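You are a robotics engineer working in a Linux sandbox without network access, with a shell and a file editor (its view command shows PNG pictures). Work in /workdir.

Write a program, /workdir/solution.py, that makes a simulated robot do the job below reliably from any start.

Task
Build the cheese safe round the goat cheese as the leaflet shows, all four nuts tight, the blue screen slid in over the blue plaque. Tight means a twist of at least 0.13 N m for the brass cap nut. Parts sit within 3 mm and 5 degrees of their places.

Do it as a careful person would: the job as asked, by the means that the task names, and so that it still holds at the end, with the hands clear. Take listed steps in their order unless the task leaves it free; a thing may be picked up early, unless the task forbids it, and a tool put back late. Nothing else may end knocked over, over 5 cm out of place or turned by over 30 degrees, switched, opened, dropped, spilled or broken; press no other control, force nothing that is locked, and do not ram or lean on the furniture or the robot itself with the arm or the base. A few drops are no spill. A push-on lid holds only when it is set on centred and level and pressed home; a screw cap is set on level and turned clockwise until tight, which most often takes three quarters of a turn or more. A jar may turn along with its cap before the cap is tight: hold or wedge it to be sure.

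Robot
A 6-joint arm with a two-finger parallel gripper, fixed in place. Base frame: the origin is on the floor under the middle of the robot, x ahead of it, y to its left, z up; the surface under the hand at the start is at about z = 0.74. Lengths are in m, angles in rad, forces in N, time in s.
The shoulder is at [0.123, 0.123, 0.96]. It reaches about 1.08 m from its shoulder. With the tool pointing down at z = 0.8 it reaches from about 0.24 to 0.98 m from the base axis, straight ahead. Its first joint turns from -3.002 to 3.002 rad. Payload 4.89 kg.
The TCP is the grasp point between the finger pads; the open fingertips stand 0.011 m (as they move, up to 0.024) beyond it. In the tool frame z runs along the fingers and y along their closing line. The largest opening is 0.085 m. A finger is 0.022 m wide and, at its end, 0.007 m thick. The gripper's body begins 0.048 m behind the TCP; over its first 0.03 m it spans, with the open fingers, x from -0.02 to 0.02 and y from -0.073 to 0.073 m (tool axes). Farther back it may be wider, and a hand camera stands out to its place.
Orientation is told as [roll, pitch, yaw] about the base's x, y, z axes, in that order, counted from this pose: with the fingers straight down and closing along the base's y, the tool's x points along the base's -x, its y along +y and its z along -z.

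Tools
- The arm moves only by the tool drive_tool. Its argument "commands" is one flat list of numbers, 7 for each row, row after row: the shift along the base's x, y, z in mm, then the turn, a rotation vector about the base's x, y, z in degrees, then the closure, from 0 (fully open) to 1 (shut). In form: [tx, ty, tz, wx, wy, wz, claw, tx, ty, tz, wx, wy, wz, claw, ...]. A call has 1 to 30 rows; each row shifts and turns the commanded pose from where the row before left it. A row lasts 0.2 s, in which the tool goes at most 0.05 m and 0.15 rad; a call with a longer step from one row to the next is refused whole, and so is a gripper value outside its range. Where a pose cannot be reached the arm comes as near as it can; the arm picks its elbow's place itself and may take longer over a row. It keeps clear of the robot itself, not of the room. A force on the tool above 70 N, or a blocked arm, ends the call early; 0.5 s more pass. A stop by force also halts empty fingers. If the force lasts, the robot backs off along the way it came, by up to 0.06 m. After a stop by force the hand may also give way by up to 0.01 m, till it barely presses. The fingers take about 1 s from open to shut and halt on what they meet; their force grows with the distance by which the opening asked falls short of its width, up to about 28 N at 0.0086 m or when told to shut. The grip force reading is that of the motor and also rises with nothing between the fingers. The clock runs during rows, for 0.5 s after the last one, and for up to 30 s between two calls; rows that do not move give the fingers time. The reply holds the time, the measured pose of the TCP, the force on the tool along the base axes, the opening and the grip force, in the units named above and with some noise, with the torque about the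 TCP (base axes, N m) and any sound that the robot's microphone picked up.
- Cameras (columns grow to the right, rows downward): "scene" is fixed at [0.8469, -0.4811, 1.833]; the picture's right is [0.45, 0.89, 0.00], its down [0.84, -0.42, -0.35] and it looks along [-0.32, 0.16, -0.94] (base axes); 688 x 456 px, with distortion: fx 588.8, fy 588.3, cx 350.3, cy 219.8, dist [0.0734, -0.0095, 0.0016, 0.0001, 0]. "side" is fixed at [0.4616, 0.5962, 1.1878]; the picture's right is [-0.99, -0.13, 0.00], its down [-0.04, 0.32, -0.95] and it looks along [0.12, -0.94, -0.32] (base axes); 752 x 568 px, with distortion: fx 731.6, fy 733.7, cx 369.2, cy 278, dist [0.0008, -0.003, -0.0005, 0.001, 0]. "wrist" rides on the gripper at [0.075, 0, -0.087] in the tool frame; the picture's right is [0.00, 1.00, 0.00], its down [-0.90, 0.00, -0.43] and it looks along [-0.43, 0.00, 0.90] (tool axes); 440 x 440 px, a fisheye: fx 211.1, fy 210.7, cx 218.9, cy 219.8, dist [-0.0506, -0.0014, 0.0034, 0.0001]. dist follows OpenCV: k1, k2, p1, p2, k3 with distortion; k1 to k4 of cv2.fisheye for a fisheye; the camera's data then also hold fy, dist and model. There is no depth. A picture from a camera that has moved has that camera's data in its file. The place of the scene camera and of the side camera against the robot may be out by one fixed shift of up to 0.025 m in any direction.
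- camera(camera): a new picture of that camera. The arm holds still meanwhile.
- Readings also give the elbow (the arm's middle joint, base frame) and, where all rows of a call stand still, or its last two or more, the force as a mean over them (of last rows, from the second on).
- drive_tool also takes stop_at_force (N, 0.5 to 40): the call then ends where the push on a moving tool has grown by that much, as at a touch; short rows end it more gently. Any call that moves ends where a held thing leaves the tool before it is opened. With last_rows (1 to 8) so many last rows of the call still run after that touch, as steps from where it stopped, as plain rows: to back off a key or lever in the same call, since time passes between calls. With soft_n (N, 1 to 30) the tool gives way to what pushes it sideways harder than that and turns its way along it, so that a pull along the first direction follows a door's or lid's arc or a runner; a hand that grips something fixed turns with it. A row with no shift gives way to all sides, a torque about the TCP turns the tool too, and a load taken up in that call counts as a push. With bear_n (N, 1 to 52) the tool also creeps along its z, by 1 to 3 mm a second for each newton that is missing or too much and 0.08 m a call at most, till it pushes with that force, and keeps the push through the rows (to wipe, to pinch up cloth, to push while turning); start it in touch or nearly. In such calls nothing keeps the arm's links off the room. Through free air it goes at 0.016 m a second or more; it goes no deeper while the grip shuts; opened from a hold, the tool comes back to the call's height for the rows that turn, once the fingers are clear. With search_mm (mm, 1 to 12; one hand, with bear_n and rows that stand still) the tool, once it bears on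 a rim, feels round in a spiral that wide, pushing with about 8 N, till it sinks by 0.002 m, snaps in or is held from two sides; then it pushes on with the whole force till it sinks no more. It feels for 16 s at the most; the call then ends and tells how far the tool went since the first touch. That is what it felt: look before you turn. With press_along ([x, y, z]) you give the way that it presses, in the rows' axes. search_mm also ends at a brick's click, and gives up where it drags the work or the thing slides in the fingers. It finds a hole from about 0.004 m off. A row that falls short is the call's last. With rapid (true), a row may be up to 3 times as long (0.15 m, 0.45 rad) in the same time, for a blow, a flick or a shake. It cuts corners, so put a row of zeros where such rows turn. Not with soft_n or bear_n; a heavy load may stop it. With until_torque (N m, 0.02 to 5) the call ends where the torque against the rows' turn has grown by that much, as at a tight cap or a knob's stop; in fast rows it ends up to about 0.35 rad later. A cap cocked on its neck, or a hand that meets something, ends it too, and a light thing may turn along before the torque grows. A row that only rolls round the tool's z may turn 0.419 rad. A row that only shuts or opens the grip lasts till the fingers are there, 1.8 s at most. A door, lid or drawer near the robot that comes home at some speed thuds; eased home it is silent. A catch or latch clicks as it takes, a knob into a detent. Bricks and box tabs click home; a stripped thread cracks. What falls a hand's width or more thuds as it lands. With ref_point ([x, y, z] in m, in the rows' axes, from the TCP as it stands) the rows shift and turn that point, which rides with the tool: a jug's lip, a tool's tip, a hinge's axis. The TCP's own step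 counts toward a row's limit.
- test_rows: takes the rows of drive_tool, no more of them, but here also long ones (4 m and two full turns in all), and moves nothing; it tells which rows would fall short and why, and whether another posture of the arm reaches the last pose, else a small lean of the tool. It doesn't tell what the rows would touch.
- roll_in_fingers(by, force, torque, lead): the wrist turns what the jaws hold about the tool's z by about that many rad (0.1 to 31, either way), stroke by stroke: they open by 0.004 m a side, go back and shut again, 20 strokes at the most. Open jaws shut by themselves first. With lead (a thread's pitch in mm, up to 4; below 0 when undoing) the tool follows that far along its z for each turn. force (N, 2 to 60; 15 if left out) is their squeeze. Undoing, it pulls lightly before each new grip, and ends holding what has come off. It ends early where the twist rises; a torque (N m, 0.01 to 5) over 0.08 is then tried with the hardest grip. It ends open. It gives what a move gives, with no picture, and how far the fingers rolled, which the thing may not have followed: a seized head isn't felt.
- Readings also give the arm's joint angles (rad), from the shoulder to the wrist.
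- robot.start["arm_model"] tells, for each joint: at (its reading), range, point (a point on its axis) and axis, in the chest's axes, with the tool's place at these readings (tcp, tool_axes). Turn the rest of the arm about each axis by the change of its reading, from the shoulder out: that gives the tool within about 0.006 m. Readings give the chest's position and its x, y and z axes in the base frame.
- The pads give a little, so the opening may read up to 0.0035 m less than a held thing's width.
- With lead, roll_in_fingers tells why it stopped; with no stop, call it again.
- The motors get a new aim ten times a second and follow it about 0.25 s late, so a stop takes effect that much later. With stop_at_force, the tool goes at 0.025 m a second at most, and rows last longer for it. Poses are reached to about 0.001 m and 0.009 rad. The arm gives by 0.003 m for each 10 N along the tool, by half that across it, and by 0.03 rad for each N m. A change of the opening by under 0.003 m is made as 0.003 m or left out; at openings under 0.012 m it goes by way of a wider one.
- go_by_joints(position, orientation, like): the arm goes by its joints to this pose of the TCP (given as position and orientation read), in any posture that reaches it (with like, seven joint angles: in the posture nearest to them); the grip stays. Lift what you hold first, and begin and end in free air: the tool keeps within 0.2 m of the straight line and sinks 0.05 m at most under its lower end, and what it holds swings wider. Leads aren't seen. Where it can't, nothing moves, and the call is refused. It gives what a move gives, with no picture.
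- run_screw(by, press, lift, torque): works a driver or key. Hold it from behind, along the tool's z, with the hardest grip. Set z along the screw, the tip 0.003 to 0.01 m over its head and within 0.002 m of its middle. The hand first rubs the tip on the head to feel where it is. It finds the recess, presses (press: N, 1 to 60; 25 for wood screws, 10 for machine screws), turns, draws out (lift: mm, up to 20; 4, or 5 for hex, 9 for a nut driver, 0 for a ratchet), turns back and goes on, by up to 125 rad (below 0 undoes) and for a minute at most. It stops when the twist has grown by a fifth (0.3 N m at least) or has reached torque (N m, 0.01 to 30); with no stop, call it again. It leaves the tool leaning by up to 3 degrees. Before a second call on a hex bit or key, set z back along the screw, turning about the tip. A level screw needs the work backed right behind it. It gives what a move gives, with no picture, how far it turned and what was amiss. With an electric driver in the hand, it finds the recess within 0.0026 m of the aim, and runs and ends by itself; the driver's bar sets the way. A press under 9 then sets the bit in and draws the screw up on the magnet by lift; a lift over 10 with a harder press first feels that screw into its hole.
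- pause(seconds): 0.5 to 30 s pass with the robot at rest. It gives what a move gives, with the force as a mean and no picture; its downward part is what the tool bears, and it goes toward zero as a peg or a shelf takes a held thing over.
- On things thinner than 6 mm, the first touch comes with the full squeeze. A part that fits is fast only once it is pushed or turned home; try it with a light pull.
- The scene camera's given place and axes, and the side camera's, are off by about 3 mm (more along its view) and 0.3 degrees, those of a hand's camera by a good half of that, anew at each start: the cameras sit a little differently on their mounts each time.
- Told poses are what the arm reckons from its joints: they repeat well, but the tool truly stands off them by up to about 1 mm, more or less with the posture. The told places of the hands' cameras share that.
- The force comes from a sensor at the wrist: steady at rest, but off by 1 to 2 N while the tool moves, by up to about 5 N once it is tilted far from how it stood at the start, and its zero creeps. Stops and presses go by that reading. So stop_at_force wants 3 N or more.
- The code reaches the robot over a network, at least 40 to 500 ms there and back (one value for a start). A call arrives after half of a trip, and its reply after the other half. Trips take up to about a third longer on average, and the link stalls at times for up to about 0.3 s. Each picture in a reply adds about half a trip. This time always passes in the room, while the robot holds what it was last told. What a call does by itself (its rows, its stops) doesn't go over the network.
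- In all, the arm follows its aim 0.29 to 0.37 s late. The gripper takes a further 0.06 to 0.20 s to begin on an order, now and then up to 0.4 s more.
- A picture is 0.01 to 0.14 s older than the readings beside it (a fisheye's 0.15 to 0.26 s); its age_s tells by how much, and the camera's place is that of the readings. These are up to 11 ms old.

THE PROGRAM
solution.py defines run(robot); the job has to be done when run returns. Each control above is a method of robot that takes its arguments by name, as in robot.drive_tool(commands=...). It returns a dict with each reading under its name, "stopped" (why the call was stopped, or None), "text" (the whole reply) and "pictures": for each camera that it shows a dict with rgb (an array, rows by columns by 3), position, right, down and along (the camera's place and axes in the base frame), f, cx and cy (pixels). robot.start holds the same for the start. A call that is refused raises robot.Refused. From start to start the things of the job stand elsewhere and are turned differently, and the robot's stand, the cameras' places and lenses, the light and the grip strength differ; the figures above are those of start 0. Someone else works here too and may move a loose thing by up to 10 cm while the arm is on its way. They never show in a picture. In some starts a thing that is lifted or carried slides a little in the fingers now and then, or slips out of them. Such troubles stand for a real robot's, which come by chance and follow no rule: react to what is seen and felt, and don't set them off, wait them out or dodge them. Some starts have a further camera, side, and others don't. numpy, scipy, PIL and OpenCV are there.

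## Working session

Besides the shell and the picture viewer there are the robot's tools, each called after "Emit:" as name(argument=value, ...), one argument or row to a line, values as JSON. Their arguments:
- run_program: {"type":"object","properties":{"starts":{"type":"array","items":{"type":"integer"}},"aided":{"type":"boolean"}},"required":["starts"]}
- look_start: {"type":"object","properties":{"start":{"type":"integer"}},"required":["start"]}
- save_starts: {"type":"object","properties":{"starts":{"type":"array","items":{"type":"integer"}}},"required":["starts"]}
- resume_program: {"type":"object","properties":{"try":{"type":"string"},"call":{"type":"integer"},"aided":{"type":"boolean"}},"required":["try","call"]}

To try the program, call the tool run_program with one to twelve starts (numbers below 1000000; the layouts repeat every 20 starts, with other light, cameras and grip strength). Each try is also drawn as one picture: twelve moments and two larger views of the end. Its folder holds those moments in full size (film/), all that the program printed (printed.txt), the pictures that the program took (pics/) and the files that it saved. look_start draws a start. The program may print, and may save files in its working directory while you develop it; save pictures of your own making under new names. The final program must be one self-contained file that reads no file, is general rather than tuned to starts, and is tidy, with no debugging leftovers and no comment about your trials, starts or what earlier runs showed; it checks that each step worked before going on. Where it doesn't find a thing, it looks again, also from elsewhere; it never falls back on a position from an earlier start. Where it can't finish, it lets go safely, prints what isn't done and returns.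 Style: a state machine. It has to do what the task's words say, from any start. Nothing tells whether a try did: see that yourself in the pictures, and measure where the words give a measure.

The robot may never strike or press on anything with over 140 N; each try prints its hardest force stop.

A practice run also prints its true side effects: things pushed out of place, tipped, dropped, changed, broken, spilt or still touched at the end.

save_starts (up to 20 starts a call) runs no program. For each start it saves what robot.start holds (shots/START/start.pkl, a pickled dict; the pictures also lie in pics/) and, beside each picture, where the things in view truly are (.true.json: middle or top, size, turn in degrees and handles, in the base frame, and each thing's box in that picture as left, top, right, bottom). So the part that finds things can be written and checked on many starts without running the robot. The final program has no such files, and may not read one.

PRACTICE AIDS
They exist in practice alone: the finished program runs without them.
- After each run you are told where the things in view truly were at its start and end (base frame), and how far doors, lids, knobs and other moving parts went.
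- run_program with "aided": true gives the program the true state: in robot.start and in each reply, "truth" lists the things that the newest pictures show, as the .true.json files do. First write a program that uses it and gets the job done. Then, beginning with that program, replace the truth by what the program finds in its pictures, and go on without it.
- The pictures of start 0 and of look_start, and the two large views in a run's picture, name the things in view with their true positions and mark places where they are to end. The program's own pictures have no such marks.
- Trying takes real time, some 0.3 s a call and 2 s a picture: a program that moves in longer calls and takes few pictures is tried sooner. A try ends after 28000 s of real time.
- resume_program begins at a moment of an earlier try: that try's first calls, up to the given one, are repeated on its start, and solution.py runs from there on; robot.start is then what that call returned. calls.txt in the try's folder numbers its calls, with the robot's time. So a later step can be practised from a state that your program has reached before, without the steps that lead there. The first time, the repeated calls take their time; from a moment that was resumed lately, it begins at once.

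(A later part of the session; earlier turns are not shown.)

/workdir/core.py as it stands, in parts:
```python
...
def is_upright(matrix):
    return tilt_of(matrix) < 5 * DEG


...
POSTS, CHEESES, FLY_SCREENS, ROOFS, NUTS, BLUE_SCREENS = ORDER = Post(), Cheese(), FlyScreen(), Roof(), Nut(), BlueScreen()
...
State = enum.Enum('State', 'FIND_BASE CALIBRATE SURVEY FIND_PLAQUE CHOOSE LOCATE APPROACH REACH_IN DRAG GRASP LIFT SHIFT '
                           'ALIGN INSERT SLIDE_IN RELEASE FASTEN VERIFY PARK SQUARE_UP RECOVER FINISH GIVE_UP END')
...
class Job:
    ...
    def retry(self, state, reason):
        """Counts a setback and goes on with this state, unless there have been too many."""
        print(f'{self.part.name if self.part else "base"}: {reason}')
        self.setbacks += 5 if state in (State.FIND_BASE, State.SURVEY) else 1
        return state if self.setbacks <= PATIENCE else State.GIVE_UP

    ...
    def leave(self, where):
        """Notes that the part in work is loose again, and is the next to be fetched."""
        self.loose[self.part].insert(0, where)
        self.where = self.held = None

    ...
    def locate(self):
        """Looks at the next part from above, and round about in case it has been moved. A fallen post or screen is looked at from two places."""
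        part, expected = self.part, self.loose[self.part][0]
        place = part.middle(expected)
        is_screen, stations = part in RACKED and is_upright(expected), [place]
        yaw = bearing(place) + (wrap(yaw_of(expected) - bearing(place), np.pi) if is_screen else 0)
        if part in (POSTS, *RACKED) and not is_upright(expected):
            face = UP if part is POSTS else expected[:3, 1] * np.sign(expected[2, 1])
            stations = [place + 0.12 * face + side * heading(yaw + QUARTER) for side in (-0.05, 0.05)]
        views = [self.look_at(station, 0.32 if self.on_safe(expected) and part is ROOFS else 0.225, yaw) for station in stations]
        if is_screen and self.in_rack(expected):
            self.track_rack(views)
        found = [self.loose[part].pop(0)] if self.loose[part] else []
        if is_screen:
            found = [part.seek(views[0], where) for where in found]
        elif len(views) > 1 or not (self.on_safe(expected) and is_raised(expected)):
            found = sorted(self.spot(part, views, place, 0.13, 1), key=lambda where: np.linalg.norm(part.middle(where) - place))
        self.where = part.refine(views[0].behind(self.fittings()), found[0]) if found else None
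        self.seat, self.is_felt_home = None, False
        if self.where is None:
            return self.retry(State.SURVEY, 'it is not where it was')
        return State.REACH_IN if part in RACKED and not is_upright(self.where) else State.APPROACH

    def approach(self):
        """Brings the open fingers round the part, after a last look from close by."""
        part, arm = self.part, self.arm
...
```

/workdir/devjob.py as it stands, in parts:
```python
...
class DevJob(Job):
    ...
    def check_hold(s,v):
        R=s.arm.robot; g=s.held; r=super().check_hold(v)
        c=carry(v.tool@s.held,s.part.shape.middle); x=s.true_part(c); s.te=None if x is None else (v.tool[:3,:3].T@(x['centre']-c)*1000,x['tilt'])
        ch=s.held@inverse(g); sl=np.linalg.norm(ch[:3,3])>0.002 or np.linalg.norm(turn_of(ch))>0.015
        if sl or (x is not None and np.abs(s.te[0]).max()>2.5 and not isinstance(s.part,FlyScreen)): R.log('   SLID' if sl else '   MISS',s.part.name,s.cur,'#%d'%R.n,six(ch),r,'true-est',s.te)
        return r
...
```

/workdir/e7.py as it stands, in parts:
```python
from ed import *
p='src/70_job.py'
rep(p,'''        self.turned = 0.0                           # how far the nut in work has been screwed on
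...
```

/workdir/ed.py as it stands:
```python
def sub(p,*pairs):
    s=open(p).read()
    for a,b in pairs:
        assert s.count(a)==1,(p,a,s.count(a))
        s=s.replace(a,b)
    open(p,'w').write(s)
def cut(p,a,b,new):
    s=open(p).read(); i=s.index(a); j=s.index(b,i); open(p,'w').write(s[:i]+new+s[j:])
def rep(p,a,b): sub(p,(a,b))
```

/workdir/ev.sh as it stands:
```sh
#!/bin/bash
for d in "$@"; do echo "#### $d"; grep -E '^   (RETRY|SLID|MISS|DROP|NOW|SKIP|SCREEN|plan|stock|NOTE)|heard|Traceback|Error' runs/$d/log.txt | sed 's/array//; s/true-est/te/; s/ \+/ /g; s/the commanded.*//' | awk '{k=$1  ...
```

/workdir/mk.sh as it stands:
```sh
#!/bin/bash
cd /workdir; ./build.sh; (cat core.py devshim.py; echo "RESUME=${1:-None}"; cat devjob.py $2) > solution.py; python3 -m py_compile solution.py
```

```bash
cd /workdir; cat > e8.py <<'E'
from ed import *
sub('src/70_job.py',
("""            return self.retry(State.SURVEY, 'it is not where it was')
        return State.REACH_IN""","""            return self.retry(State.SURVEY, 'it is not where it was')
        if part is POSTS and is_upright(expected) and not is_upright(self.where):
            self.leave(self.where)
            return self.retry(State.LOCATE, 'it has fallen over')
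        return State.REACH_IN"""))
E
python3 e8.py; ./mk.sh None; cp core.py old/core_060.py
```

```text
(no output)
```

Emit:
run_program(
  starts=[512,513,514,515,516,517,518,519,500,501,502,503],
  aided=true,
)

```text
start 512: the program ran to its end; ended at 1639 s after 441 calls; force stops 0; side effects: none; picture: runs/060_start512/film.png
truly, at the start (base frame, m): cheese safe base middle [0.412, -0.505, 0.817], turned 133.0 degrees; grooved post middle [0.329, -0.321, 0.802], turned -74.0 degrees; grooved post middle [0.449, -0.262, 0.802], turned -52.0 degrees; grooved post middle [0.243, -0.388, 0.802], turned 10.0 degrees; grooved post middle [0.638, -0.414, 0.802], turned -165.0 degrees; fly screen middle [0.575, -0.193, 0.805], turned -56.0 degrees; fly screen middle [0.607, -0.172, 0.805], turned -56.0 degrees; fly screen middle [0.638, -0.151, 0.805], turned -56.0 degrees; blue sliding screen middle [0.67, -0.129, 0.824], turned -56.0 degrees; slotted roof board middle [0.173, -0.616, 0.758], turned 46.0 degrees; dry goat cheese middle [0.017, -0.732, 0.756], turned 20.0 degrees; brass cap nut middle [0.521, -0.369, 0.751], turned 82.0 degrees; brass cap nut middle [0.147, -0.809, 0.751], turned -174.0 degrees; brass cap nut middle [0.024, -0.569, 0.751], turned 3.0 degrees; brass cap nut middle [0.086, -0.851, 0.751], turned 61.0 degrees; screen holder middle [0.622, -0.161, 0.756], turned -146.0 degrees
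truly, at the end (base frame, m): cheese safe base middle [0.406, -0.5, 0.817], turned 131.0 degrees; grooved post middle [0.398, -0.613, 0.816], turned 41.0 degrees; grooved post middle [0.292, -0.493, 0.816], turned -49.0 degrees; grooved post middle [0.519, -0.508, 0.816], turned 131.0 degrees; grooved post middle [0.413, -0.387, 0.816], turned -139.0 degrees; fly screen middle [0.345, -0.552, 0.818], turned -48.0 degrees; fly screen middle [0.353, -0.439, 0.818], turned -139.0 degrees; fly screen middle [0.459, -0.56, 0.818], turned -139.0 degrees; blue sliding screen middle [0.466, -0.447, 0.837], turned -49.0 degrees; slotted roof board middle [0.406, -0.5, 0.896], turned 131.0 degrees; dry goat cheese middle [0.407, -0.5, 0.774], turned 60.0 degrees; brass cap nut middle [0.414, -0.387, 0.898], turned 135.0 degrees; brass cap nut middle [0.519, -0.508, 0.898], turned -150.0 degrees; brass cap nut middle [0.293, -0.493, 0.898], turned 14.0 degrees; brass cap nut middle [0.399, -0.613, 0.898], turned 52.0 degrees; leaflet middle [0.543, -0.787, 0.873], turned -129.0 degrees
The cheese safe is built.

start 513: the program ran to its end; ended at 1535 s after 415 calls; force stops 0; side effects: none; picture: runs/060_start513/film.png
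truly, at the start (base frame, m): cheese safe base middle [0.403, -0.348, 0.817], turned -38.0 degrees; grooved post middle [0.634, -0.33, 0.802], turned -53.0 degrees; grooved post middle [0.715, -0.318, 0.802], turned -23.0 degrees; grooved post middle [0.541, -0.42, 0.802], turned 43.0 degrees; grooved post middle [0.611, -0.411, 0.802], turned -87.0 degrees; fly screen middle [0.677, -0.102, 0.805], turned -72.0 degrees; fly screen middle [0.713, -0.09, 0.805], turned -72.0 degrees; fly screen middle [0.749, -0.078, 0.805], turned -72.0 degrees; blue sliding screen middle [0.786, -0.066, 0.824], turned -72.0 degrees; slotted roof board middle [0.199, -0.557, 0.758], turned -133.0 degrees; dry goat cheese middle [0.118, -0.73, 0.756], turned 148.0 degrees; brass cap nut middle [0.409, -0.578, 0.751], turned -74.0 degrees; brass cap nut middle [0.599, -0.469, 0.751], turned 24.0 degrees; brass cap nut middle [0.447, -0.674, 0.751], turned 17.0 degrees; brass cap nut middle [0.261, -0.73, 0.751], turned -76.0 degrees
truly, at the end (base frame, m): cheese safe base middle [0.402, -0.346, 0.817], turned -39.0 degrees; grooved post middle [0.39, -0.233, 0.816], turned -130.0 degrees; grooved post middle [0.289, -0.357, 0.816], turned -39.0 degrees; grooved post middle [0.515, -0.334, 0.816], turned 140.0 degrees; grooved post middle [0.413, -0.458, 0.816], turned 51.0 degrees; fly screen middle [0.452, -0.284, 0.818], turned -39.0 degrees; fly screen middle [0.34, -0.295, 0.818], turned -129.0 degrees; fly screen middle [0.463, -0.396, 0.818], turned -129.0 degrees; blue sliding screen middle [0.352, -0.407, 0.837], turned -39.0 degrees; slotted roof board middle [0.402, -0.345, 0.896], turned -39.0 degrees; dry goat cheese middle [0.402, -0.346, 0.774], turned -176.0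 degrees; brass cap nut middle [0.414, -0.458, 0.898], turned -80.0 degrees; brass cap nut middle [0.39, -0.233, 0.898], turned -4.0 degrees; brass cap nut middle [0.289, -0.358, 0.898], turned 17.0 degrees; brass cap nut middle [0.514, -0.334, 0.898], turned -78.0 degrees
The cheese safe is built.

start 514: the program ran to its end; ended at 1487 s after 379 calls; force stops 0; side effects: none; picture: runs/060_start514/film.png
truly, at the start (base frame, m): cheese safe base middle [0.411, -0.494, 0.817], turned -142.0 degrees; grooved post middle [0.518, -0.273, 0.802], turned 48.0 degrees; grooved post middle [0.575, -0.411, 0.802], turned 21.0 degrees; grooved post middle [0.797, -0.389, 0.802], turned 96.0 degrees; grooved post middle [0.726, -0.418, 0.802], turned -142.0 degrees; fly screen middle [0.625, -0.195, 0.805], turned -66.0 degrees; fly screen middle [0.66, -0.179, 0.805], turned -66.0 degrees; fly screen middle [0.695, -0.164, 0.805], turned -66.0 degrees; blue sliding screen middle [0.729, -0.148, 0.824], turned -66.0 degrees; slotted roof board middle [0.18, -0.628, 0.758], turned -130.0 degrees; dry goat cheese middle [0.061, -0.766, 0.756], turned -91.0 degrees; brass cap nut middle [0.452, -0.677, 0.751], turned -53.0 degrees; brass cap nut middle [0.335, -0.672, 0.751], turned 96.0 degrees; brass cap nut middle [0.185, -0.898, 0.751], turned -170.0 degrees; brass cap nut middle [0.333, -0.73, 0.751], turned 128.0 degrees
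truly, at the end (base frame, m): cheese safe base middle [0.412, -0.492, 0.817], turned -142.0 degrees; grooved post middle [0.398, -0.605, 0.816], turned 38.0 degrees; grooved post middle [0.3, -0.479, 0.816], turned -52.0 degrees; grooved post middle [0.426, -0.38, 0.816], turned -142.0 degrees; grooved post middle [0.524, -0.506, 0.816], turned 128.0 degrees; fly screen middle [0.475, -0.444, 0.818], turned -52.0 degrees; fly screen middle [0.35, -0.542, 0.818], turned -52.0 degrees; fly screen middle [0.461, -0.556, 0.818], turned -142.0 degrees; blue sliding screen middle [0.363, -0.43, 0.837], turned -142.0 degrees; slotted roof board middle [0.412, -0.492, 0.896], turned -142.0 degrees; dry goat cheese middle [0.412, -0.493, 0.774], turned -53.0 degrees; brass cap nut middle [0.3, -0.479, 0.898], turned 49.0 degrees; brass cap nut middle [0.398, -0.605, 0.898], turned 16.0 degrees; brass cap nut middle [0.524, -0.506, 0.898], turned -147.0 degrees; brass cap nut middle [0.426, -0.38, 0.898], turned 128.0 degrees; leaflet middle [0.563, -0.771, 0.873], turned -139.0 degrees
The cheese safe is built.

start 515: the program ran to its end; ended at 1574 s after 409 calls; force stops 0; side effects: none; picture: runs/060_start515/film.png
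truly, at the start (base frame, m): cheese safe base middle [0.36, -0.332, 0.817], turned 147.0 degrees; grooved post middle [0.487, -0.203, 0.802], turned -83.0 degrees; grooved post middle [0.619, -0.383, 0.802], turned -81.0 degrees; grooved post middle [0.433, -0.166, 0.802], turned -37.0 degrees; grooved post middle [0.723, -0.239, 0.802], turned 124.0 degrees; fly screen middle [0.54, -0.112, 0.805], turned -34.0 degrees; fly screen middle [0.561, -0.08, 0.805], turned -34.0 degrees; fly screen middle [0.582, -0.048, 0.805], turned -34.0 degrees; blue sliding screen middle [0.603, -0.017, 0.824], turned -34.0 degrees; slotted roof board middle [0.166, -0.519, 0.758], turned -115.0 degrees; dry goat cheese middle [0.123, -0.803, 0.756], turned -1.0 degrees; brass cap nut middle [0.048, -0.68, 0.751], turned 16.0 degrees; brass cap nut middle [0.495, -0.447, 0.751], turned -31.0 degrees; brass cap nut middle [-0.002, -0.654, 0.751], turned 123.0 degrees; brass cap nut middle [0.234, -0.797, 0.751], turned 115.0 degrees; screen holder middle [0.572, -0.064, 0.756], turned -124.0 degrees
truly, at the end (base frame, m): cheese safe base middle [0.356, -0.331, 0.817], turned 146.0 degrees; grooved post middle [0.334, -0.22, 0.816], turned -124.0 degrees; grooved post middle [0.466, -0.309, 0.816], turned 146.0 degrees; grooved post middle [0.244, -0.352, 0.816], turned -34.0 degrees; grooved post middle [0.377, -0.442, 0.816], turned 56.0 degrees; fly screen middle [0.31, -0.397, 0.818], turned -34.0 degrees; fly screen middle [0.289, -0.286, 0.818], turned -124.0 degrees; fly screen middle [0.421, -0.376, 0.818], turned -124.0 degrees; blue sliding screen middle [0.401, -0.265, 0.837], turned -34.0 degrees; slotted roof board middle [0.355, -0.331, 0.896], turned 146.0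 degrees; dry goat cheese middle [0.355, -0.33, 0.774], turned 40.0 degrees; brass cap nut middle [0.245, -0.352, 0.898], turned -8.0 degrees; brass cap nut middle [0.467, -0.309, 0.898], turned 78.0 degrees; brass cap nut middle [0.334, -0.219, 0.898], turned 167.0 degrees; brass cap nut middle [0.377, -0.442, 0.898], turned 129.0 degrees
The cheese safe is built.

start 516: the program ran to its end; ended at 1568 s after 425 calls; force stops 0; side effects: none; picture: runs/060_start516/film.png
truly, at the start (base frame, m): cheese safe base middle [0.457, -0.332, 0.817], turned -136.0 degrees; grooved post middle [0.659, -0.267, 0.802], turned -26.0 degrees; grooved post middle [0.677, 0.022, 0.802], turned 173.0 degrees; grooved post middle [0.282, -0.254, 0.802], turned -71.0 degrees; grooved post middle [0.644, -0.372, 0.802], turned 20.0 degrees; fly screen middle [0.724, -0.11, 0.805], turned -68.0 degrees; fly screen middle [0.759, -0.096, 0.805], turned -68.0 degrees; fly screen middle [0.794, -0.082, 0.805], turned -68.0 degrees; blue sliding screen middle [0.829, -0.067, 0.824], turned -68.0 degrees; slotted roof board middle [0.212, -0.448, 0.758], turned -127.0 degrees; dry goat cheese middle [0.109, -0.602, 0.756], turned 58.0 degrees; brass cap nut middle [0.389, -0.591, 0.751], turned -72.0 degrees; brass cap nut middle [0.589, -0.398, 0.751], turned -59.0 degrees; brass cap nut middle [0.58, -0.464, 0.751], turned 25.0 degrees; brass cap nut middle [0.509, -0.512, 0.751], turned 100.0 degrees
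truly, at the end (base frame, m): cheese safe base middle [0.455, -0.33, 0.817], turned -137.0 degrees; grooved post middle [0.342, -0.327, 0.816], turned -46.0 degrees; grooved post middle [0.567, -0.333, 0.816], turned 133.0 degrees; grooved post middle [0.458, -0.217, 0.816], turned -136.0 degrees; grooved post middle [0.451, -0.443, 0.816], turned 44.0 degrees; fly screen middle [0.513, -0.276, 0.818], turned -47.0 degrees; fly screen middle [0.397, -0.385, 0.818], turned -47.0 degrees; fly screen middle [0.509, -0.387, 0.818], turned -137.0 degrees; blue sliding screen middle [0.4, -0.272, 0.837], turned -137.0 degrees; slotted roof board middle [0.455, -0.33, 0.896], turned -137.0 degrees; dry goat cheese middle [0.456, -0.329, 0.774], turned 102.0 degrees; brass cap nut middle [0.342, -0.326, 0.898], turned -84.0 degrees; brass cap nut middle [0.451, -0.443, 0.898], turned 47.0 degrees; brass cap nut middle [0.568, -0.334, 0.898], turned 139.0 degrees; brass cap nut middle [0.458, -0.217, 0.898], turned -58.0 degrees; leaflet middle [0.637, -0.627, 0.873], turned -143.0 degrees
The cheese safe is built.

start 517: the program ran to its end; ended at 1611 s after 481 calls; force stops 0; side effects: none; picture: runs/060_start517/film.png
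truly, at the start (base frame, m): cheese safe base middle [0.365, -0.371, 0.817], turned -126.0 degrees; grooved post middle [0.518, -0.491, 0.802], turned 21.0 degrees; grooved post middle [0.617, -0.379, 0.802], turned -128.0 degrees; grooved post middle [0.703, -0.36, 0.802], turned 43.0 degrees; grooved post middle [0.665, -0.428, 0.802], turned 91.0 degrees; fly screen middle [0.5, -0.184, 0.805], turned -43.0 degrees; fly screen middle [0.526, -0.156, 0.805], turned -43.0 degrees; fly screen middle [0.552, -0.129, 0.805], turned -43.0 degrees; blue sliding screen middle [0.578, -0.101, 0.824], turned -43.0 degrees; slotted roof board middle [0.125, -0.525, 0.758], turned -128.0 degrees; dry goat cheese middle [0.18, -0.735, 0.756], turned 9.0 degrees; brass cap nut middle [0.45, -0.557, 0.751], turned -63.0 degrees; brass cap nut middle [0.373, -0.67, 0.751], turned -30.0 degrees; brass cap nut middle [0.278, -0.651, 0.751], turned 124.0 degrees; brass cap nut middle [0.347, -0.581, 0.751], turned -56.0 degrees; leaflet middle [0.553, -0.692, 0.873], turned -140.0 degrees
truly, at the end (base frame, m): cheese safe base middle [0.365, -0.367, 0.817], turned -125.0 degrees; grooved post middle [0.384, -0.478, 0.816], turned 55.0 degrees; grooved post middle [0.347, -0.255, 0.816], turned -126.0 degrees; grooved post middle [0.254, -0.386, 0.816], turned 54.0 degrees; grooved post middle [0.477, -0.348, 0.816], turned 144.0 degrees; fly screen middle [0.413, -0.302, 0.818], turned -35.0 degrees; fly screen middle [0.319, -0.432, 0.818], turned -35.0 degrees; fly screen middle [0.431, -0.413, 0.818], turned -125.0 degrees; blue sliding screen middle [0.3, -0.321, 0.837], turned -126.0 degrees; slotted roof board middle [0.366, -0.367, 0.896], turned -125.0 degrees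; dry goat cheese middle [0.365, -0.367, 0.774], turned 48.0 degrees; brass cap nut middle [0.384, -0.479, 0.898], turned -40.0 degrees; brass cap nut middle [0.477, -0.348, 0.898], turned -22.0 degrees; brass cap nut middle [0.347, -0.256, 0.898], turned 139.0 degrees; brass cap nut middle [0.254, -0.386, 0.898], turned -91.0 degrees; leaflet middle [0.553, -0.692, 0.873], turned -140.0 degrees
The cheese safe is built.

start 518: the program ran to its end; ended at 1482 s after 434 calls; force stops 0; side effects: none; picture: runs/060_start518/film.png
truly, at the start (base frame, m): cheese safe base middle [0.398, -0.386, 0.817], turned -136.0 degrees; grooved post middle [0.441, -0.178, 0.802], turned -117.0 degrees; grooved post middle [0.646, -0.466, 0.802], turned 76.0 degrees; grooved post middle [0.267, -0.312, 0.802], turned 118.0 degrees; grooved post middle [0.583, -0.419, 0.802], turned 73.0 degrees; fly screen middle [0.689, -0.287, 0.805], turned -11.0 degrees; fly screen middle [0.696, -0.25, 0.805], turned -11.0 degrees; fly screen middle [0.703, -0.213, 0.805], turned -11.0 degrees; blue sliding screen middle [0.71, -0.175, 0.824], turned -11.0 degrees; slotted roof board middle [0.202, -0.54, 0.758], turned -135.0 degrees; dry goat cheese middle [0.378, -0.673, 0.756], turned -63.0 degrees; brass cap nut middle [0.47, -0.25, 0.751], turned 157.0 degrees; brass cap nut middle [0.17, -0.749, 0.751], turned 131.0 degrees; brass cap nut middle [0.147, -0.667, 0.751], turned 43.0 degrees; brass cap nut middle [0.594, -0.486, 0.751], turned -129.0 degrees; leaflet middle [0.629, -0.707, 0.873], turned -140.0 degrees
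truly, at the end (base frame, m): cheese safe base middle [0.402, -0.384, 0.817], turned -137.0 degrees; grooved post middle [0.406, -0.271, 0.816], turned -137.0 degrees; grooved post middle [0.515, -0.387, 0.816], turned 133.0 degrees; grooved post middle [0.289, -0.38, 0.816], turned -47.0 degrees; grooved post middle [0.399, -0.496, 0.816], turned 43.0 degrees; fly screen middle [0.461, -0.329, 0.818], turned -47.0 degrees; fly screen middle [0.345, -0.438, 0.818], turned -47.0 degrees; fly screen middle [0.458, -0.442, 0.818], turned -137.0 degrees; blue sliding screen middle [0.348, -0.325, 0.837], turned -137.0 degrees; slotted roof board middle [0.403, -0.384, 0.896], turned -137.0 degrees; dry goat cheese middle [0.402, -0.384, 0.774], turned -51.0 degrees; brass cap nut middle [0.515, -0.387, 0.898], turned -149.0 degrees; brass cap nut middle [0.406, -0.271, 0.898], turned 138.0 degrees; brass cap nut middle [0.289, -0.38, 0.898], turned 52.0 degrees; brass cap nut middle [0.398, -0.497, 0.898], turned -119.0 degrees
The cheese safe is built.

start 519: the program ran to its end; ended at 1762 s after 491 calls; force stops 0; side effects: none; picture: runs/060_start519/film.png
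truly, at the start (base frame, m): cheese safe base middle [0.525, -0.395, 0.817], turned -27.0 degrees; grooved post middle [0.736, -0.36, 0.802], turned 19.0 degrees; grooved post middle [0.399, -0.273, 0.802], turned 163.0 degrees; grooved post middle [0.588, -0.142, 0.802], turned -49.0 degrees; grooved post middle [0.636, -0.177, 0.802], turned 7.0 degrees; fly screen middle [0.783, -0.204, 0.805], turned -26.0 degrees; fly screen middle [0.8, -0.17, 0.805], turned -26.0 degrees; fly screen middle [0.816, -0.136, 0.805], turned -26.0 degrees; blue sliding screen middle [0.833, -0.102, 0.824], turned -26.0 degrees; slotted roof board middle [0.267, -0.499, 0.758], turned 135.0 degrees; dry goat cheese middle [0.182, -0.647, 0.756], turned 148.0 degrees; brass cap nut middle [0.275, -0.72, 0.751], turned 108.0 degrees; brass cap nut middle [0.467, -0.569, 0.751], turned -54.0 degrees; brass cap nut middle [0.252, -0.777, 0.751], turned 94.0 degrees; brass cap nut middle [0.389, -0.645, 0.751], turned -177.0 degrees
truly, at the end (base frame, m): cheese safe base middle [0.511, -0.393, 0.817], turned -28.0 degrees; grooved post middle [0.477, -0.285, 0.816], turned -118.0 degrees; grooved post middle [0.619, -0.359, 0.816], turned 152.0 degrees; grooved post middle [0.403, -0.427, 0.816], turned -28.0 degrees; grooved post middle [0.544, -0.501, 0.816], turned 62.0 degrees; fly screen middle [0.548, -0.323, 0.818], turned -27.0 degrees; fly screen middle [0.44, -0.356, 0.818], turned -118.0 degrees; fly screen middle [0.581, -0.43, 0.818], turned -118.0 degrees; blue sliding screen middle [0.473, -0.464, 0.837], turned -28.0 degrees; slotted roof board middle [0.511, -0.393, 0.896], turned -28.0 degrees; dry goat cheese middle [0.514, -0.392, 0.774], turned -163.0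 degrees; brass cap nut middle [0.619, -0.36, 0.898], turned 125.0 degrees; brass cap nut middle [0.403, -0.427, 0.898], turned -155.0 degrees; brass cap nut middle [0.478, -0.285, 0.898], turned 115.0 degrees; brass cap nut middle [0.544, -0.501, 0.898], turned -178.0 degrees; leaflet middle [0.64, -0.642, 0.873], turned -136.0 degrees
The cheese safe is built.

start 500: the program ran to its end; ended at 1547 s after 437 calls; force stops 0; side effects: none; picture: runs/060_start500/film.png
truly, at the start (base frame, m): cheese safe base middle [0.534, -0.334, 0.817], turned -126.0 degrees; grooved post middle [0.75, -0.394, 0.802], turned 8.0 degrees; grooved post middle [0.629, -0.18, 0.802], turned -70.0 degrees; grooved post middle [0.849, -0.318, 0.802], turned -121.0 degrees; grooved post middle [0.698, -0.185, 0.802], turned 131.0 degrees; fly screen middle [0.765, -0.085, 0.805], turned -33.0 degrees; fly screen middle [0.785, -0.053, 0.805], turned -33.0 degrees; fly screen middle [0.806, -0.021, 0.805], turned -33.0 degrees; blue sliding screen middle [0.827, 0.01, 0.824], turned -33.0 degrees; slotted roof board middle [0.38, -0.537, 0.758], turned -136.0 degrees; dry goat cheese middle [0.417, -0.797, 0.756], turned 143.0 degrees; brass cap nut middle [0.264, -0.694, 0.751], turned -140.0 degrees; brass cap nut middle [0.719, -0.459, 0.751], turned 135.0 degrees; brass cap nut middle [0.179, -0.54, 0.751], turned 160.0 degrees; brass cap nut middle [0.604, -0.558, 0.751], turned -9.0 degrees
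truly, at the end (base frame, m): cheese safe base middle [0.532, -0.331, 0.817], turned -127.0 degrees; grooved post middle [0.42, -0.347, 0.816], turned -37.0 degrees; grooved post middle [0.517, -0.219, 0.816], turned -127.0 degrees; grooved post middle [0.644, -0.316, 0.816], turned 143.0 degrees; grooved post middle [0.548, -0.443, 0.816], turned 55.0 degrees; fly screen middle [0.581, -0.267, 0.818], turned -37.0 degrees; fly screen middle [0.485, -0.395, 0.818], turned -37.0 degrees; fly screen middle [0.596, -0.379, 0.818], turned -127.0 degrees; blue sliding screen middle [0.469, -0.282, 0.837], turned -128.0 degrees; slotted roof board middle [0.533, -0.331, 0.896], turned -127.0 degrees; dry goat cheese middle [0.532, -0.331, 0.774], turned 165.0 degrees; brass cap nut middle [0.517, -0.219, 0.898], turned -88.0 degrees; brass cap nut middle [0.42, -0.347, 0.898], turned 92.0 degrees; brass cap nut middle [0.644, -0.315, 0.898], turned -164.0 degrees; brass cap nut middle [0.548, -0.443, 0.898], turned -48.0 degrees
The cheese safe is built.

start 501: the program ran to its end; ended at 1567 s after 408 calls; force stops 0; side effects: none; picture: runs/060_start501/film.png
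truly, at the start (base frame, m): cheese safe base middle [0.349, -0.443, 0.817], turned 46.0 degrees; grooved post middle [0.51, -0.504, 0.802], turned 166.0 degrees; grooved post middle [0.552, -0.371, 0.802], turned -170.0 degrees; grooved post middle [0.464, -0.355, 0.802], turned -139.0 degrees; grooved post middle [0.528, -0.427, 0.802], turned -55.0 degrees; fly screen middle [0.664, -0.262, 0.805], turned -38.0 degrees; fly screen middle [0.687, -0.232, 0.805], turned -38.0 degrees; fly screen middle [0.711, -0.202, 0.805], turned -38.0 degrees; blue sliding screen middle [0.734, -0.172, 0.824], turned -38.0 degrees; slotted roof board middle [0.212, -0.676, 0.758], turned -140.0 degrees; dry goat cheese middle [0.101, -0.803, 0.756], turned 118.0 degrees; brass cap nut middle [0.452, -0.566, 0.751], turned -47.0 degrees; brass cap nut middle [0.481, -0.593, 0.751], turned -178.0 degrees; brass cap nut middle [0.378, -0.858, 0.751], turned -69.0 degrees; brass cap nut middle [0.048, -0.635, 0.751], turned 114.0 degrees
truly, at the end (base frame, m): cheese safe base middle [0.347, -0.44, 0.817], turned 45.0 degrees; grooved post middle [0.234, -0.441, 0.816], turned -44.0 degrees; grooved post middle [0.346, -0.327, 0.816], turned -135.0 degrees; grooved post middle [0.46, -0.439, 0.816], turned 135.0 degrees; grooved post middle [0.348, -0.553, 0.816], turned 46.0 degrees; fly screen middle [0.403, -0.383, 0.818], turned -44.0 degrees; fly screen middle [0.291, -0.497, 0.818], turned -44.0 degrees; fly screen middle [0.289, -0.384, 0.818], turned -135.0 degrees; blue sliding screen middle [0.404, -0.496, 0.837], turned -135.0 degrees; slotted roof board middle [0.347, -0.44, 0.896], turned 46.0 degrees; dry goat cheese middle [0.346, -0.44, 0.774], turned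 149.0 degrees; brass cap nut middle [0.346, -0.326, 0.898], turned 32.0 degrees; brass cap nut middle [0.46, -0.439, 0.898], turned -166.0 degrees; brass cap nut middle [0.234, -0.44, 0.898], turned -77.0 degrees; brass cap nut middle [0.348, -0.553, 0.898], turned 124.0 degrees
The cheese safe is built.

start 502: the program ran to its end; ended at 1496 s after 409 calls; force stops 0; side effects: none; picture: runs/060_start502/film.png
truly, at the start (base frame, m): cheese safe base middle [0.448, -0.315, 0.817], turned -38.0 degrees; grooved post middle [0.647, -0.507, 0.802], turned 162.0 degrees; grooved post middle [0.619, -0.213, 0.802], turned 159.0 degrees; grooved post middle [0.671, -0.444, 0.802], turned 56.0 degrees; grooved post middle [0.516, -0.159, 0.802], turned 50.0 degrees; fly screen middle [0.696, -0.154, 0.805], turned -31.0 degrees; fly screen middle [0.716, -0.121, 0.805], turned -31.0 degrees; fly screen middle [0.735, -0.088, 0.805], turned -31.0 degrees; blue sliding screen middle [0.755, -0.056, 0.824], turned -31.0 degrees; slotted roof board middle [0.258, -0.547, 0.758], turned -120.0 degrees; dry goat cheese middle [0.134, -0.705, 0.756], turned 38.0 degrees; brass cap nut middle [0.397, -0.733, 0.751], turned -51.0 degrees; brass cap nut middle [0.5, -0.529, 0.751], turned -57.0 degrees; brass cap nut middle [0.083, -0.634, 0.751], turned -117.0 degrees; brass cap nut middle [0.512, -0.64, 0.751], turned 55.0 degrees
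truly, at the end (base frame, m): cheese safe base middle [0.445, -0.314, 0.817], turned -37.0 degrees; grooved post middle [0.429, -0.203, 0.816], turned -127.0 degrees; grooved post middle [0.557, -0.298, 0.816], turned 143.0 degrees; grooved post middle [0.333, -0.331, 0.816], turned -37.0 degrees; grooved post middle [0.462, -0.427, 0.816], turned 53.0 degrees; fly screen middle [0.493, -0.25, 0.818], turned -36.0 degrees; fly screen middle [0.38, -0.267, 0.818], turned -127.0 degrees; fly screen middle [0.51, -0.362, 0.818], turned -126.0 degrees; blue sliding screen middle [0.397, -0.379, 0.837], turned -36.0 degrees; slotted roof board middle [0.445, -0.314, 0.896], turned -36.0 degrees; dry goat cheese middle [0.446, -0.313, 0.774], turned 77.0 degrees; brass cap nut middle [0.557, -0.298, 0.898], turned -16.0 degrees; brass cap nut middle [0.429, -0.202, 0.898], turned -83.0 degrees; brass cap nut middle [0.333, -0.33, 0.898], turned -118.0 degrees; brass cap nut middle [0.461, -0.426, 0.898], turned 29.0 degrees
The cheese safe is built.

start 503: the program ran to its end; ended at 1565 s after 408 calls; force stops 0; side effects: none; picture: runs/060_start503/film.png
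truly, at the start (base frame, m): cheese safe base middle [0.481, -0.004, 0.817], turned -93.0 degrees; grooved post middle [0.673, -0.045, 0.802], turned 141.0 degrees; grooved post middle [0.555, 0.239, 0.802], turned -99.0 degrees; grooved post middle [0.522, 0.172, 0.802], turned -6.0 degrees; grooved post middle [0.696, 0.371, 0.802], turned -70.0 degrees; fly screen middle [0.457, 0.301, 0.805], turned 2.0 degrees; fly screen middle [0.456, 0.339, 0.805], turned 2.0 degrees; fly screen middle [0.455, 0.377, 0.805], turned 2.0 degrees; blue sliding screen middle [0.454, 0.415, 0.824], turned 2.0 degrees; slotted roof board middle [0.406, -0.256, 0.758], turned -179.0 degrees; dry goat cheese middle [0.482, -0.462, 0.756], turned -138.0 degrees; brass cap nut middle [0.613, -0.364, 0.751], turned 114.0 degrees; brass cap nut middle [0.631, -0.095, 0.751], turned -140.0 degrees; brass cap nut middle [0.597, -0.235, 0.751], turned -81.0 degrees; brass cap nut middle [0.671, -0.518, 0.751], turned 127.0 degrees; screen holder middle [0.456, 0.358, 0.756], turned -88.0 degrees
truly, at the end (base frame, m): cheese safe base middle [0.479, -0.002, 0.817], turned -93.0 degrees; grooved post middle [0.555, -0.086, 0.816], turned 88.0 degrees; grooved post middle [0.563, 0.074, 0.816], turned 178.0 degrees; grooved post middle [0.395, -0.078, 0.816], turned -4.0 degrees; grooved post middle [0.403, 0.082, 0.816], turned -93.0 degrees; fly screen middle [0.484, 0.078, 0.818], turned -3.0 degrees; fly screen middle [0.476, -0.083, 0.818], turned -3.0 degrees; fly screen middle [0.559, -0.006, 0.818], turned -93.0 degrees; blue sliding screen middle [0.4, 0.002, 0.837], turned -93.0 degrees; slotted roof board middle [0.48, -0.002, 0.896], turned -93.0 degrees; dry goat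 cheese middle [0.478, -0.002, 0.774], turned -96.0 degrees; brass cap nut middle [0.563, 0.074, 0.898], turned 144.0 degrees; brass cap nut middle [0.403, 0.082, 0.898], turned -9.0 degrees; brass cap nut middle [0.395, -0.078, 0.898], turned -98.0 degrees; brass cap nut middle [0.555, -0.086, 0.898], turned 141.0 degrees; leaflet middle [0.837, 0.007, 0.873], turned -98.0 degrees
The cheese safe is built.
```

```bash
cd /workdir; W=150 ./ev.sh $(ls runs | grep ^060) | grep -v "stock \[4, 1, 3, 1, 4, 1\]"
```

```text
#### 060_start500
 plan fly screen hold x -44 lean 0 None
 SCREEN OFF #268 [0.41 0.28 3.89] 0
 SCREEN OFF #271 [ 0.36 -0. 3.48] 0
 RETRY nut LIFT -> RECOVER #356 stopped in row 7: the held thing left the tool; 
 DROP nut from [ 263.6 -694.3 36.07] origin [ 263.02 -694.32] base [ 532.13 -333.8 ] t 2.2
 NOW [([0.265, -0.694, 0.751], 0)]
#### 060_start501
 plan fly screen hold x -44 lean 0 None
#### 060_start502
 plan fly screen hold x -44 lean 0 None
 MISS nut INSERT #279 (0.0 0.0 -0.0 | 0 0 0) True te (([-4.43, 0.04, -2.18]), 0)
#### 060_start503
 plan fly screen hold x -44 lean 0 None
 RETRY roof APPROACH -> LOCATE #260 it has moved
#### 060_start512
 SLID post INSERT #45 (-0.0 -0.0 4.0 | 0 -0 0) True te (([-0.07, -0.64, -1.29]), 1)
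 SLID post ALIGN #100 (-0.1 0.0 2.8 | 0 -0 -0) True te (([ 1.07, -0.27, -0.69]), 0)
 SCREEN OFF #206 [-0.98 -0.16 2.78] 0
 plan fly screen hold x -44 lean 0 None
 #359 drive 23 z 963.3 F [0.4, -0.6, -0.4] w 0.0 20.4 heard: thud | stopped in row 11: the held thing left the tool; 
 RETRY nut ALIGN -> RECOVER #359 stopped in row 11: the held thing left the tool; 
 DROP nut from [ 244.84 -765.47 195.16] origin [ 148.05 -809.27] base [ 406.38 -499.73] t 6.6
 NOW []
#### 060_start513
 RETRY fly screen ALIGN -> RECOVER #156 stopped in row 6: the held thing left the tool; 
 DROP fly screen from [ 676.92 -100.62 175.13] origin [ 676.94 -100.76] base [ 402.31 -347.3 ] t 4.5
 NOW [([0.677, -0.101, 0.805], 0), ([0.713, -0.09, 0.805], 0)]
 plan fly screen hold x -44 lean 0 None
 RETRY nut LIFT -> RECOVER #326 stopped in row 7: the held thing left the tool; 
 DROP nut from [ 260.5 -730.23 33.56] origin [ 260.61 -730.6 ] base [ 402.84 -346.21] t 2.3
 NOW [([0.261, -0.73, 0.751], 0)]
#### 060_start514
 plan fly screen hold x -44 lean 0 None
#### 060_start515
 SCREEN OFF #213 [0.49 0.33 2.96] 0
 SCREEN OFF #216 [ 0.65 -0.07 3.62] 0
 plan fly screen hold x -44 lean 0 None
 SLID roof LIFT #274 (-0.3 0.0 2.2 | -0 -1 -1) True te (([-0.71, 0.03, 1.04]), 0)
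#### 060_start516
 SLID post ALIGN #122 (-0.0 -0.0 3.7 | -1 -1 0) True te (([ 0.16, 0.2 , -0.82]), 0)
 MISS cheese LIFT #148 (0.0 0.0 0.0 | 0 0 0) True te (([-3.2 , -0.04, -0.92]), 0)
 MISS cheese ALIGN #150 (0.0 0.0 0.0 | 0 0 0) True te (([-3.85, 0.18, -0.73]), 0)
 MISS cheese ALIGN #155 (0.0 0.0 0.0 | 0 0 0) True te (([-3.88, -0.44, -0.61]), 0)
 RETRY cheese VERIFY -> LOCATE #167 it is not home
 plan fly screen hold x -44 lean 0 None
 plan nut hold x -7 lean -24 2
#### 060_start517
 #106 drive 25 z 1050.5 F [0.9, -0.6, 0.8] w 0.0 15.5 heard: thud | stopped in row 20: the held thing left the tool; 
 RETRY post ALIGN -> RECOVER #106 stopped in row 20: the held thing left the tool; 
 DROP post from [ 534.37 -363.25 195.88] origin [ 702.35 -360.52] base [ 365.78 -371.62] t 7.4
 NOW [([0.475, -0.272, 0.755], 90)]
 RETRY post LOCATE -> LOCATE #113 it has fallen over
 plan post hold x -18 lean -90 None
 NOTE lying te [-0.01 0.07 0.76] 90 -126.0 -39
 RETRY post LIFT -> PARK #124 it has to be gripped anew
 plan post hold x -13 lean -45 None
 RETRY post APPROACH -> LOCATE #136 it has moved
 plan post hold x -13 lean -45 None
 NOTE lying te [-0.18 0.4 0.76] 90 -72.0 16
 RETRY post LIFT -> PARK #147 it has to be gripped anew
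 NOTE lying te [-0.2 1.25 0.76] 180 0.0 -90
 plan fly screen hold x -44 lean 0 None
 SCREEN OFF #318 [ 0.96 -0.42 5.9 ] 0
 SLID roof LIFT #339 (-0.0 -0.0 -2.0 | -0 -0 1) True te (([0.36, 0.43, 0.53]), 0)
#### 060_start518
 RETRY cheese APPROACH -> LOCATE #136 it has moved
 MISS cheese ALIGN #147 (0.0 0.0 -0.0 | 0 0 0) True te (([ 1.43, -0.32, 4.45]), 0)
 plan fly screen hold x -44 lean 0 None
 RETRY fly screen LIFT -> RECOVER #207 stopped in row 7: the held thing left the tool; 
 DROP fly screen from [ 704.05 -212.24 39.86] origin [ 704.26 -212.6 ] base [ 399.29 -385.69] t 2.1
 NOW [([0.702, -0.212, 0.805], 0)]
 plan fly screen hold x -44 lean 0 None
 RETRY fly screen LIFT -> RECOVER #220 stopped in row 7: the held thing left the tool; 
 DROP fly screen from [ 702.85 -212.82 38.63] origin [ 703.27 -212.18] base [ 399.6 -385.79] t 2.0
 NOW [([0.704, -0.212, 0.805], 0)]
 plan fly screen hold x -44 lean 0 None
 #293 drive 19 z 963.0 F [-0.1, -0.4, -0.4] w 0.0 31.1 heard: thud | stopped in row 14: the held thing left the tool; 
 RETRY nut ALIGN -> RECOVER #293 stopped in row 14: the held thing left the tool; 
 DROP nut from [ 258.21 -492.36 196.05] origin [ 148.1 -668.48] base [ 399.21 -385.47] t 5.9
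 NOW []
 plan nut hold x -7 lean -24 3
#### 060_start519
 MISS post ALIGN #138 (-0.1 -0.1 0.3 | 0 1 -0) True te (([ 0.61, 0.13, -2.55]), 0)
 MISS post INSERT #149 (-0.0 0.0 0.1 | 0 0 -0) True te (([ 0.67, -0.29, -2.59]), 0)
 plan fly screen hold x -44 lean 0 None
 SLID roof LIFT #274 (-0.2 0.0 -2.1 | -1 -1 -0) True te (([ 0.01, 0.12, -0.99]), 0)
 RETRY nut APPROACH -> LOCATE #289 it has moved
 MISS nut ALIGN #300 (0.0 0.0 -0.0 | 0 0 0) True te (([ 1.42, 0.32, -2.83]), 0)
 MISS nut INSERT #368 (0.0 0.0 -0.0 | 0 0 0) True te (([-0.64, -0.19, -2.91]), 0)
 RETRY nut INSERT -> PARK #426 it does not go in
 MISS nut LIFT #441 (-0.0 0.0 0.0 | 0 0 0) True te (([ 0.16, 0.17, -2.52]), 0)
 MISS nut ALIGN #446 (-0.0 0.0 0.0 | 0 0 0) True te (([ 1.23, 0.41, -2.51]), 1)
 SCREEN OFF #477 [ 0.1 0.01 10.86] 0
 SCREEN OFF #479 [ 0.22 -0.25 13.17] 0
 SCREEN OFF #482 [ 0.2 0.08 13.3 ] 0
```

```bash
cd /workdir; grep -E "^==|track|seen" runs/060_start519/log.txt | awk '/^==/{s=$2; next} {print s, $0}' | sed 's/true-est/te/; s/ \+/ /g' | cut -c1-140 | grep -v "^[A-Z_]*:nut"
```

```text
ALIGN:post track #35 0.99 [0.34 0.19 0. ] te [-0.21 0.15]
ALIGN:post track #38 0.99 [-0.29 -0.52 0. ] te [0.29 0.48]
INSERT:post track #45 0.99 [-0.1 0.19 0. ] te [0.29 0.26]
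INSERT:post track #55 0.99 [ 0.24 -0.12 0. ] te [0.13 0.48]
VERIFY:post track #68 0.99 [ 1.42 -0.25 0. ] te [-0.02 0.35]
VERIFY:post seen post #68 [0.91, 0.9, 0.56, 0.43] (0.5 -0.2 -1.6 | 0 0 0) true [0.64 0.7 1.92]
ALIGN:post track #79 0.99 [-0.03 0.2 0. ] te [-0.09 0.16]
ALIGN:post track #82 0.99 [ 0.29 -0.08 0. ] te [-0.3 0.36]
INSERT:post track #89 0.99 [0.03 0.23 0. ] te [-0.44 0.18]
VERIFY:post track #100 1.0 [-0.59 -0.52 0. ] te [0.33 0.37]
VERIFY:post seen post #100 [0.89, 0.89, 0.53, 0.5] (0.0 -0.2 -0.6 | 0 -0 -1) true [0.2 0.45 1.92]
ALIGN:post track #111 1.0 [-0.4 0.42 0. ] te [ 0.49 -0.19]
ALIGN:post track #114 1.0 [-0.01 -0.14 0. ] te [ 0.57 -0.07]
INSERT:post track #118 0.99 [ 0.22 -0.1 0. ] te [0.42 0.12]
VERIFY:post track #127 1.0 [-0.2 0.37 0. ] te [ 0.43 -0.29]
VERIFY:post seen post #127 [0.86, 0.88, 0.33, 0.37] (0.8 0.1 -0.2 | -0 0 -0) true [1.24 0.56 1.92]
ALIGN:post track #138 0.99 [-0.2 -0.39 0. ] te [ 0.78 -0.04]
ALIGN:post track #141 1.0 [ 0.56 -0.23 0. ] te [0.39 0.42]
INSERT:post track #149 1.0 [-0.13 0.37 0. ] te [0.33 0.04]
VERIFY:post track #158 0.99 [-1.34 -0.55 0. ] te [-0.22 -0.1 ]
VERIFY:post seen post #158 [0.93, 0.91, 0.52, 0.44] (-0.3 0.2 -0.3 | -0 -0 0) true [0.92 0.64 1.92]
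ALIGN:cheese track #169 0.99 [-0.23 0.05 0. ] te [-0.04 -0.24]
ALIGN:cheese track #174 0.87 [0.26 0.1 0. ] te [-0.32 -0.21]
VERIFY:cheese track #179 1.0 [-0.05 -0.18 0. ] te [-0.19 -0.08]
VERIFY:cheese seen cheese #179 [0.94] (-1.1 0.3 -0.0 | -0 -0 0) true [-0.77 0.55 1.42]
ALIGN:fly track #190 0.99 [-0.04 -0.36 0. ] te [0.01 0.22]
ALIGN:fly track #193 1.0 [-0.5 0.31 0. ] te [ 0.31 -0.29]
VERIFY:fly track #202 0.98 [ 0.36 -0.12 0. ] te [ 0.05 -0.02]
VERIFY:fly seen fly screen #202 [0.93, 0.93, 0.48, 0.48] (0.0 0.0 0.3 | -0 0 -1) true [-1. -0.4 2.42]
ALIGN:fly track #213 1.0 [0.12 0.57 0. ] te [-0.32 -0.47]
ALIGN:fly track #216 1.0 [-0.11 -0.57 0. ] te [ 0.05 -0.01]
VERIFY:fly track #228 0.93 [-0.06 0.01 0. ] te [ 0.1 -0.04]
VERIFY:fly seen fly screen #228 [0.89, 0.89, 0.53, 0.54] (0.0 -0.1 0.1 | 0 0 2) true [0.98 0.51 2.42]
ALIGN:fly track #253 0.97 [0.22 0.43 0. ] te [-0.3 -0.32]
ALIGN:fly track #256 0.98 [-0.05 -0.63 0. ] te [0.04 0.21]
VERIFY:fly track #264 0.84 [-0.32 0.12 0. ] te [ 0.26 -0.05]
VERIFY:fly seen fly screen #264 [0.9, 0.91, 0.54, 0.54] (-0.0 -0.3 3.3 | 0 -0 3) true [-1.77 0.74 2.42]
ALIGN:roof track #277 0.0 [0. 0. 0.] te [ 0.26 -0.05]
ALIGN:roof track #280 0.0 [0. 0. 0.] te [ 0.26 -0.05]
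VERIFY:roof seen roof #285 [0.87, 0.87, 0.36, 0.21] (0.3 0.2 1.6 | 0 0 -2) true [0.26 0.08 2.42]
ALIGN:blue track #479 0.99 [-0.26 0.07 0. ] te [0.41 0.3 ]
ALIGN:blue track #482 0.98 [0.21 0.34 0. ] te [0.06 0.1 ]
VERIFY:blue track #490 1.0 [ 0.13 -0.06 0. ] te [-0.02 0.21]
VERIFY:blue seen blue screen #490 [0.87, 0.87, 0.36, 0.37] (0.1 -0.1 0.3 | 0 0 -1) true [-0.12 -0.36 1.92]
```

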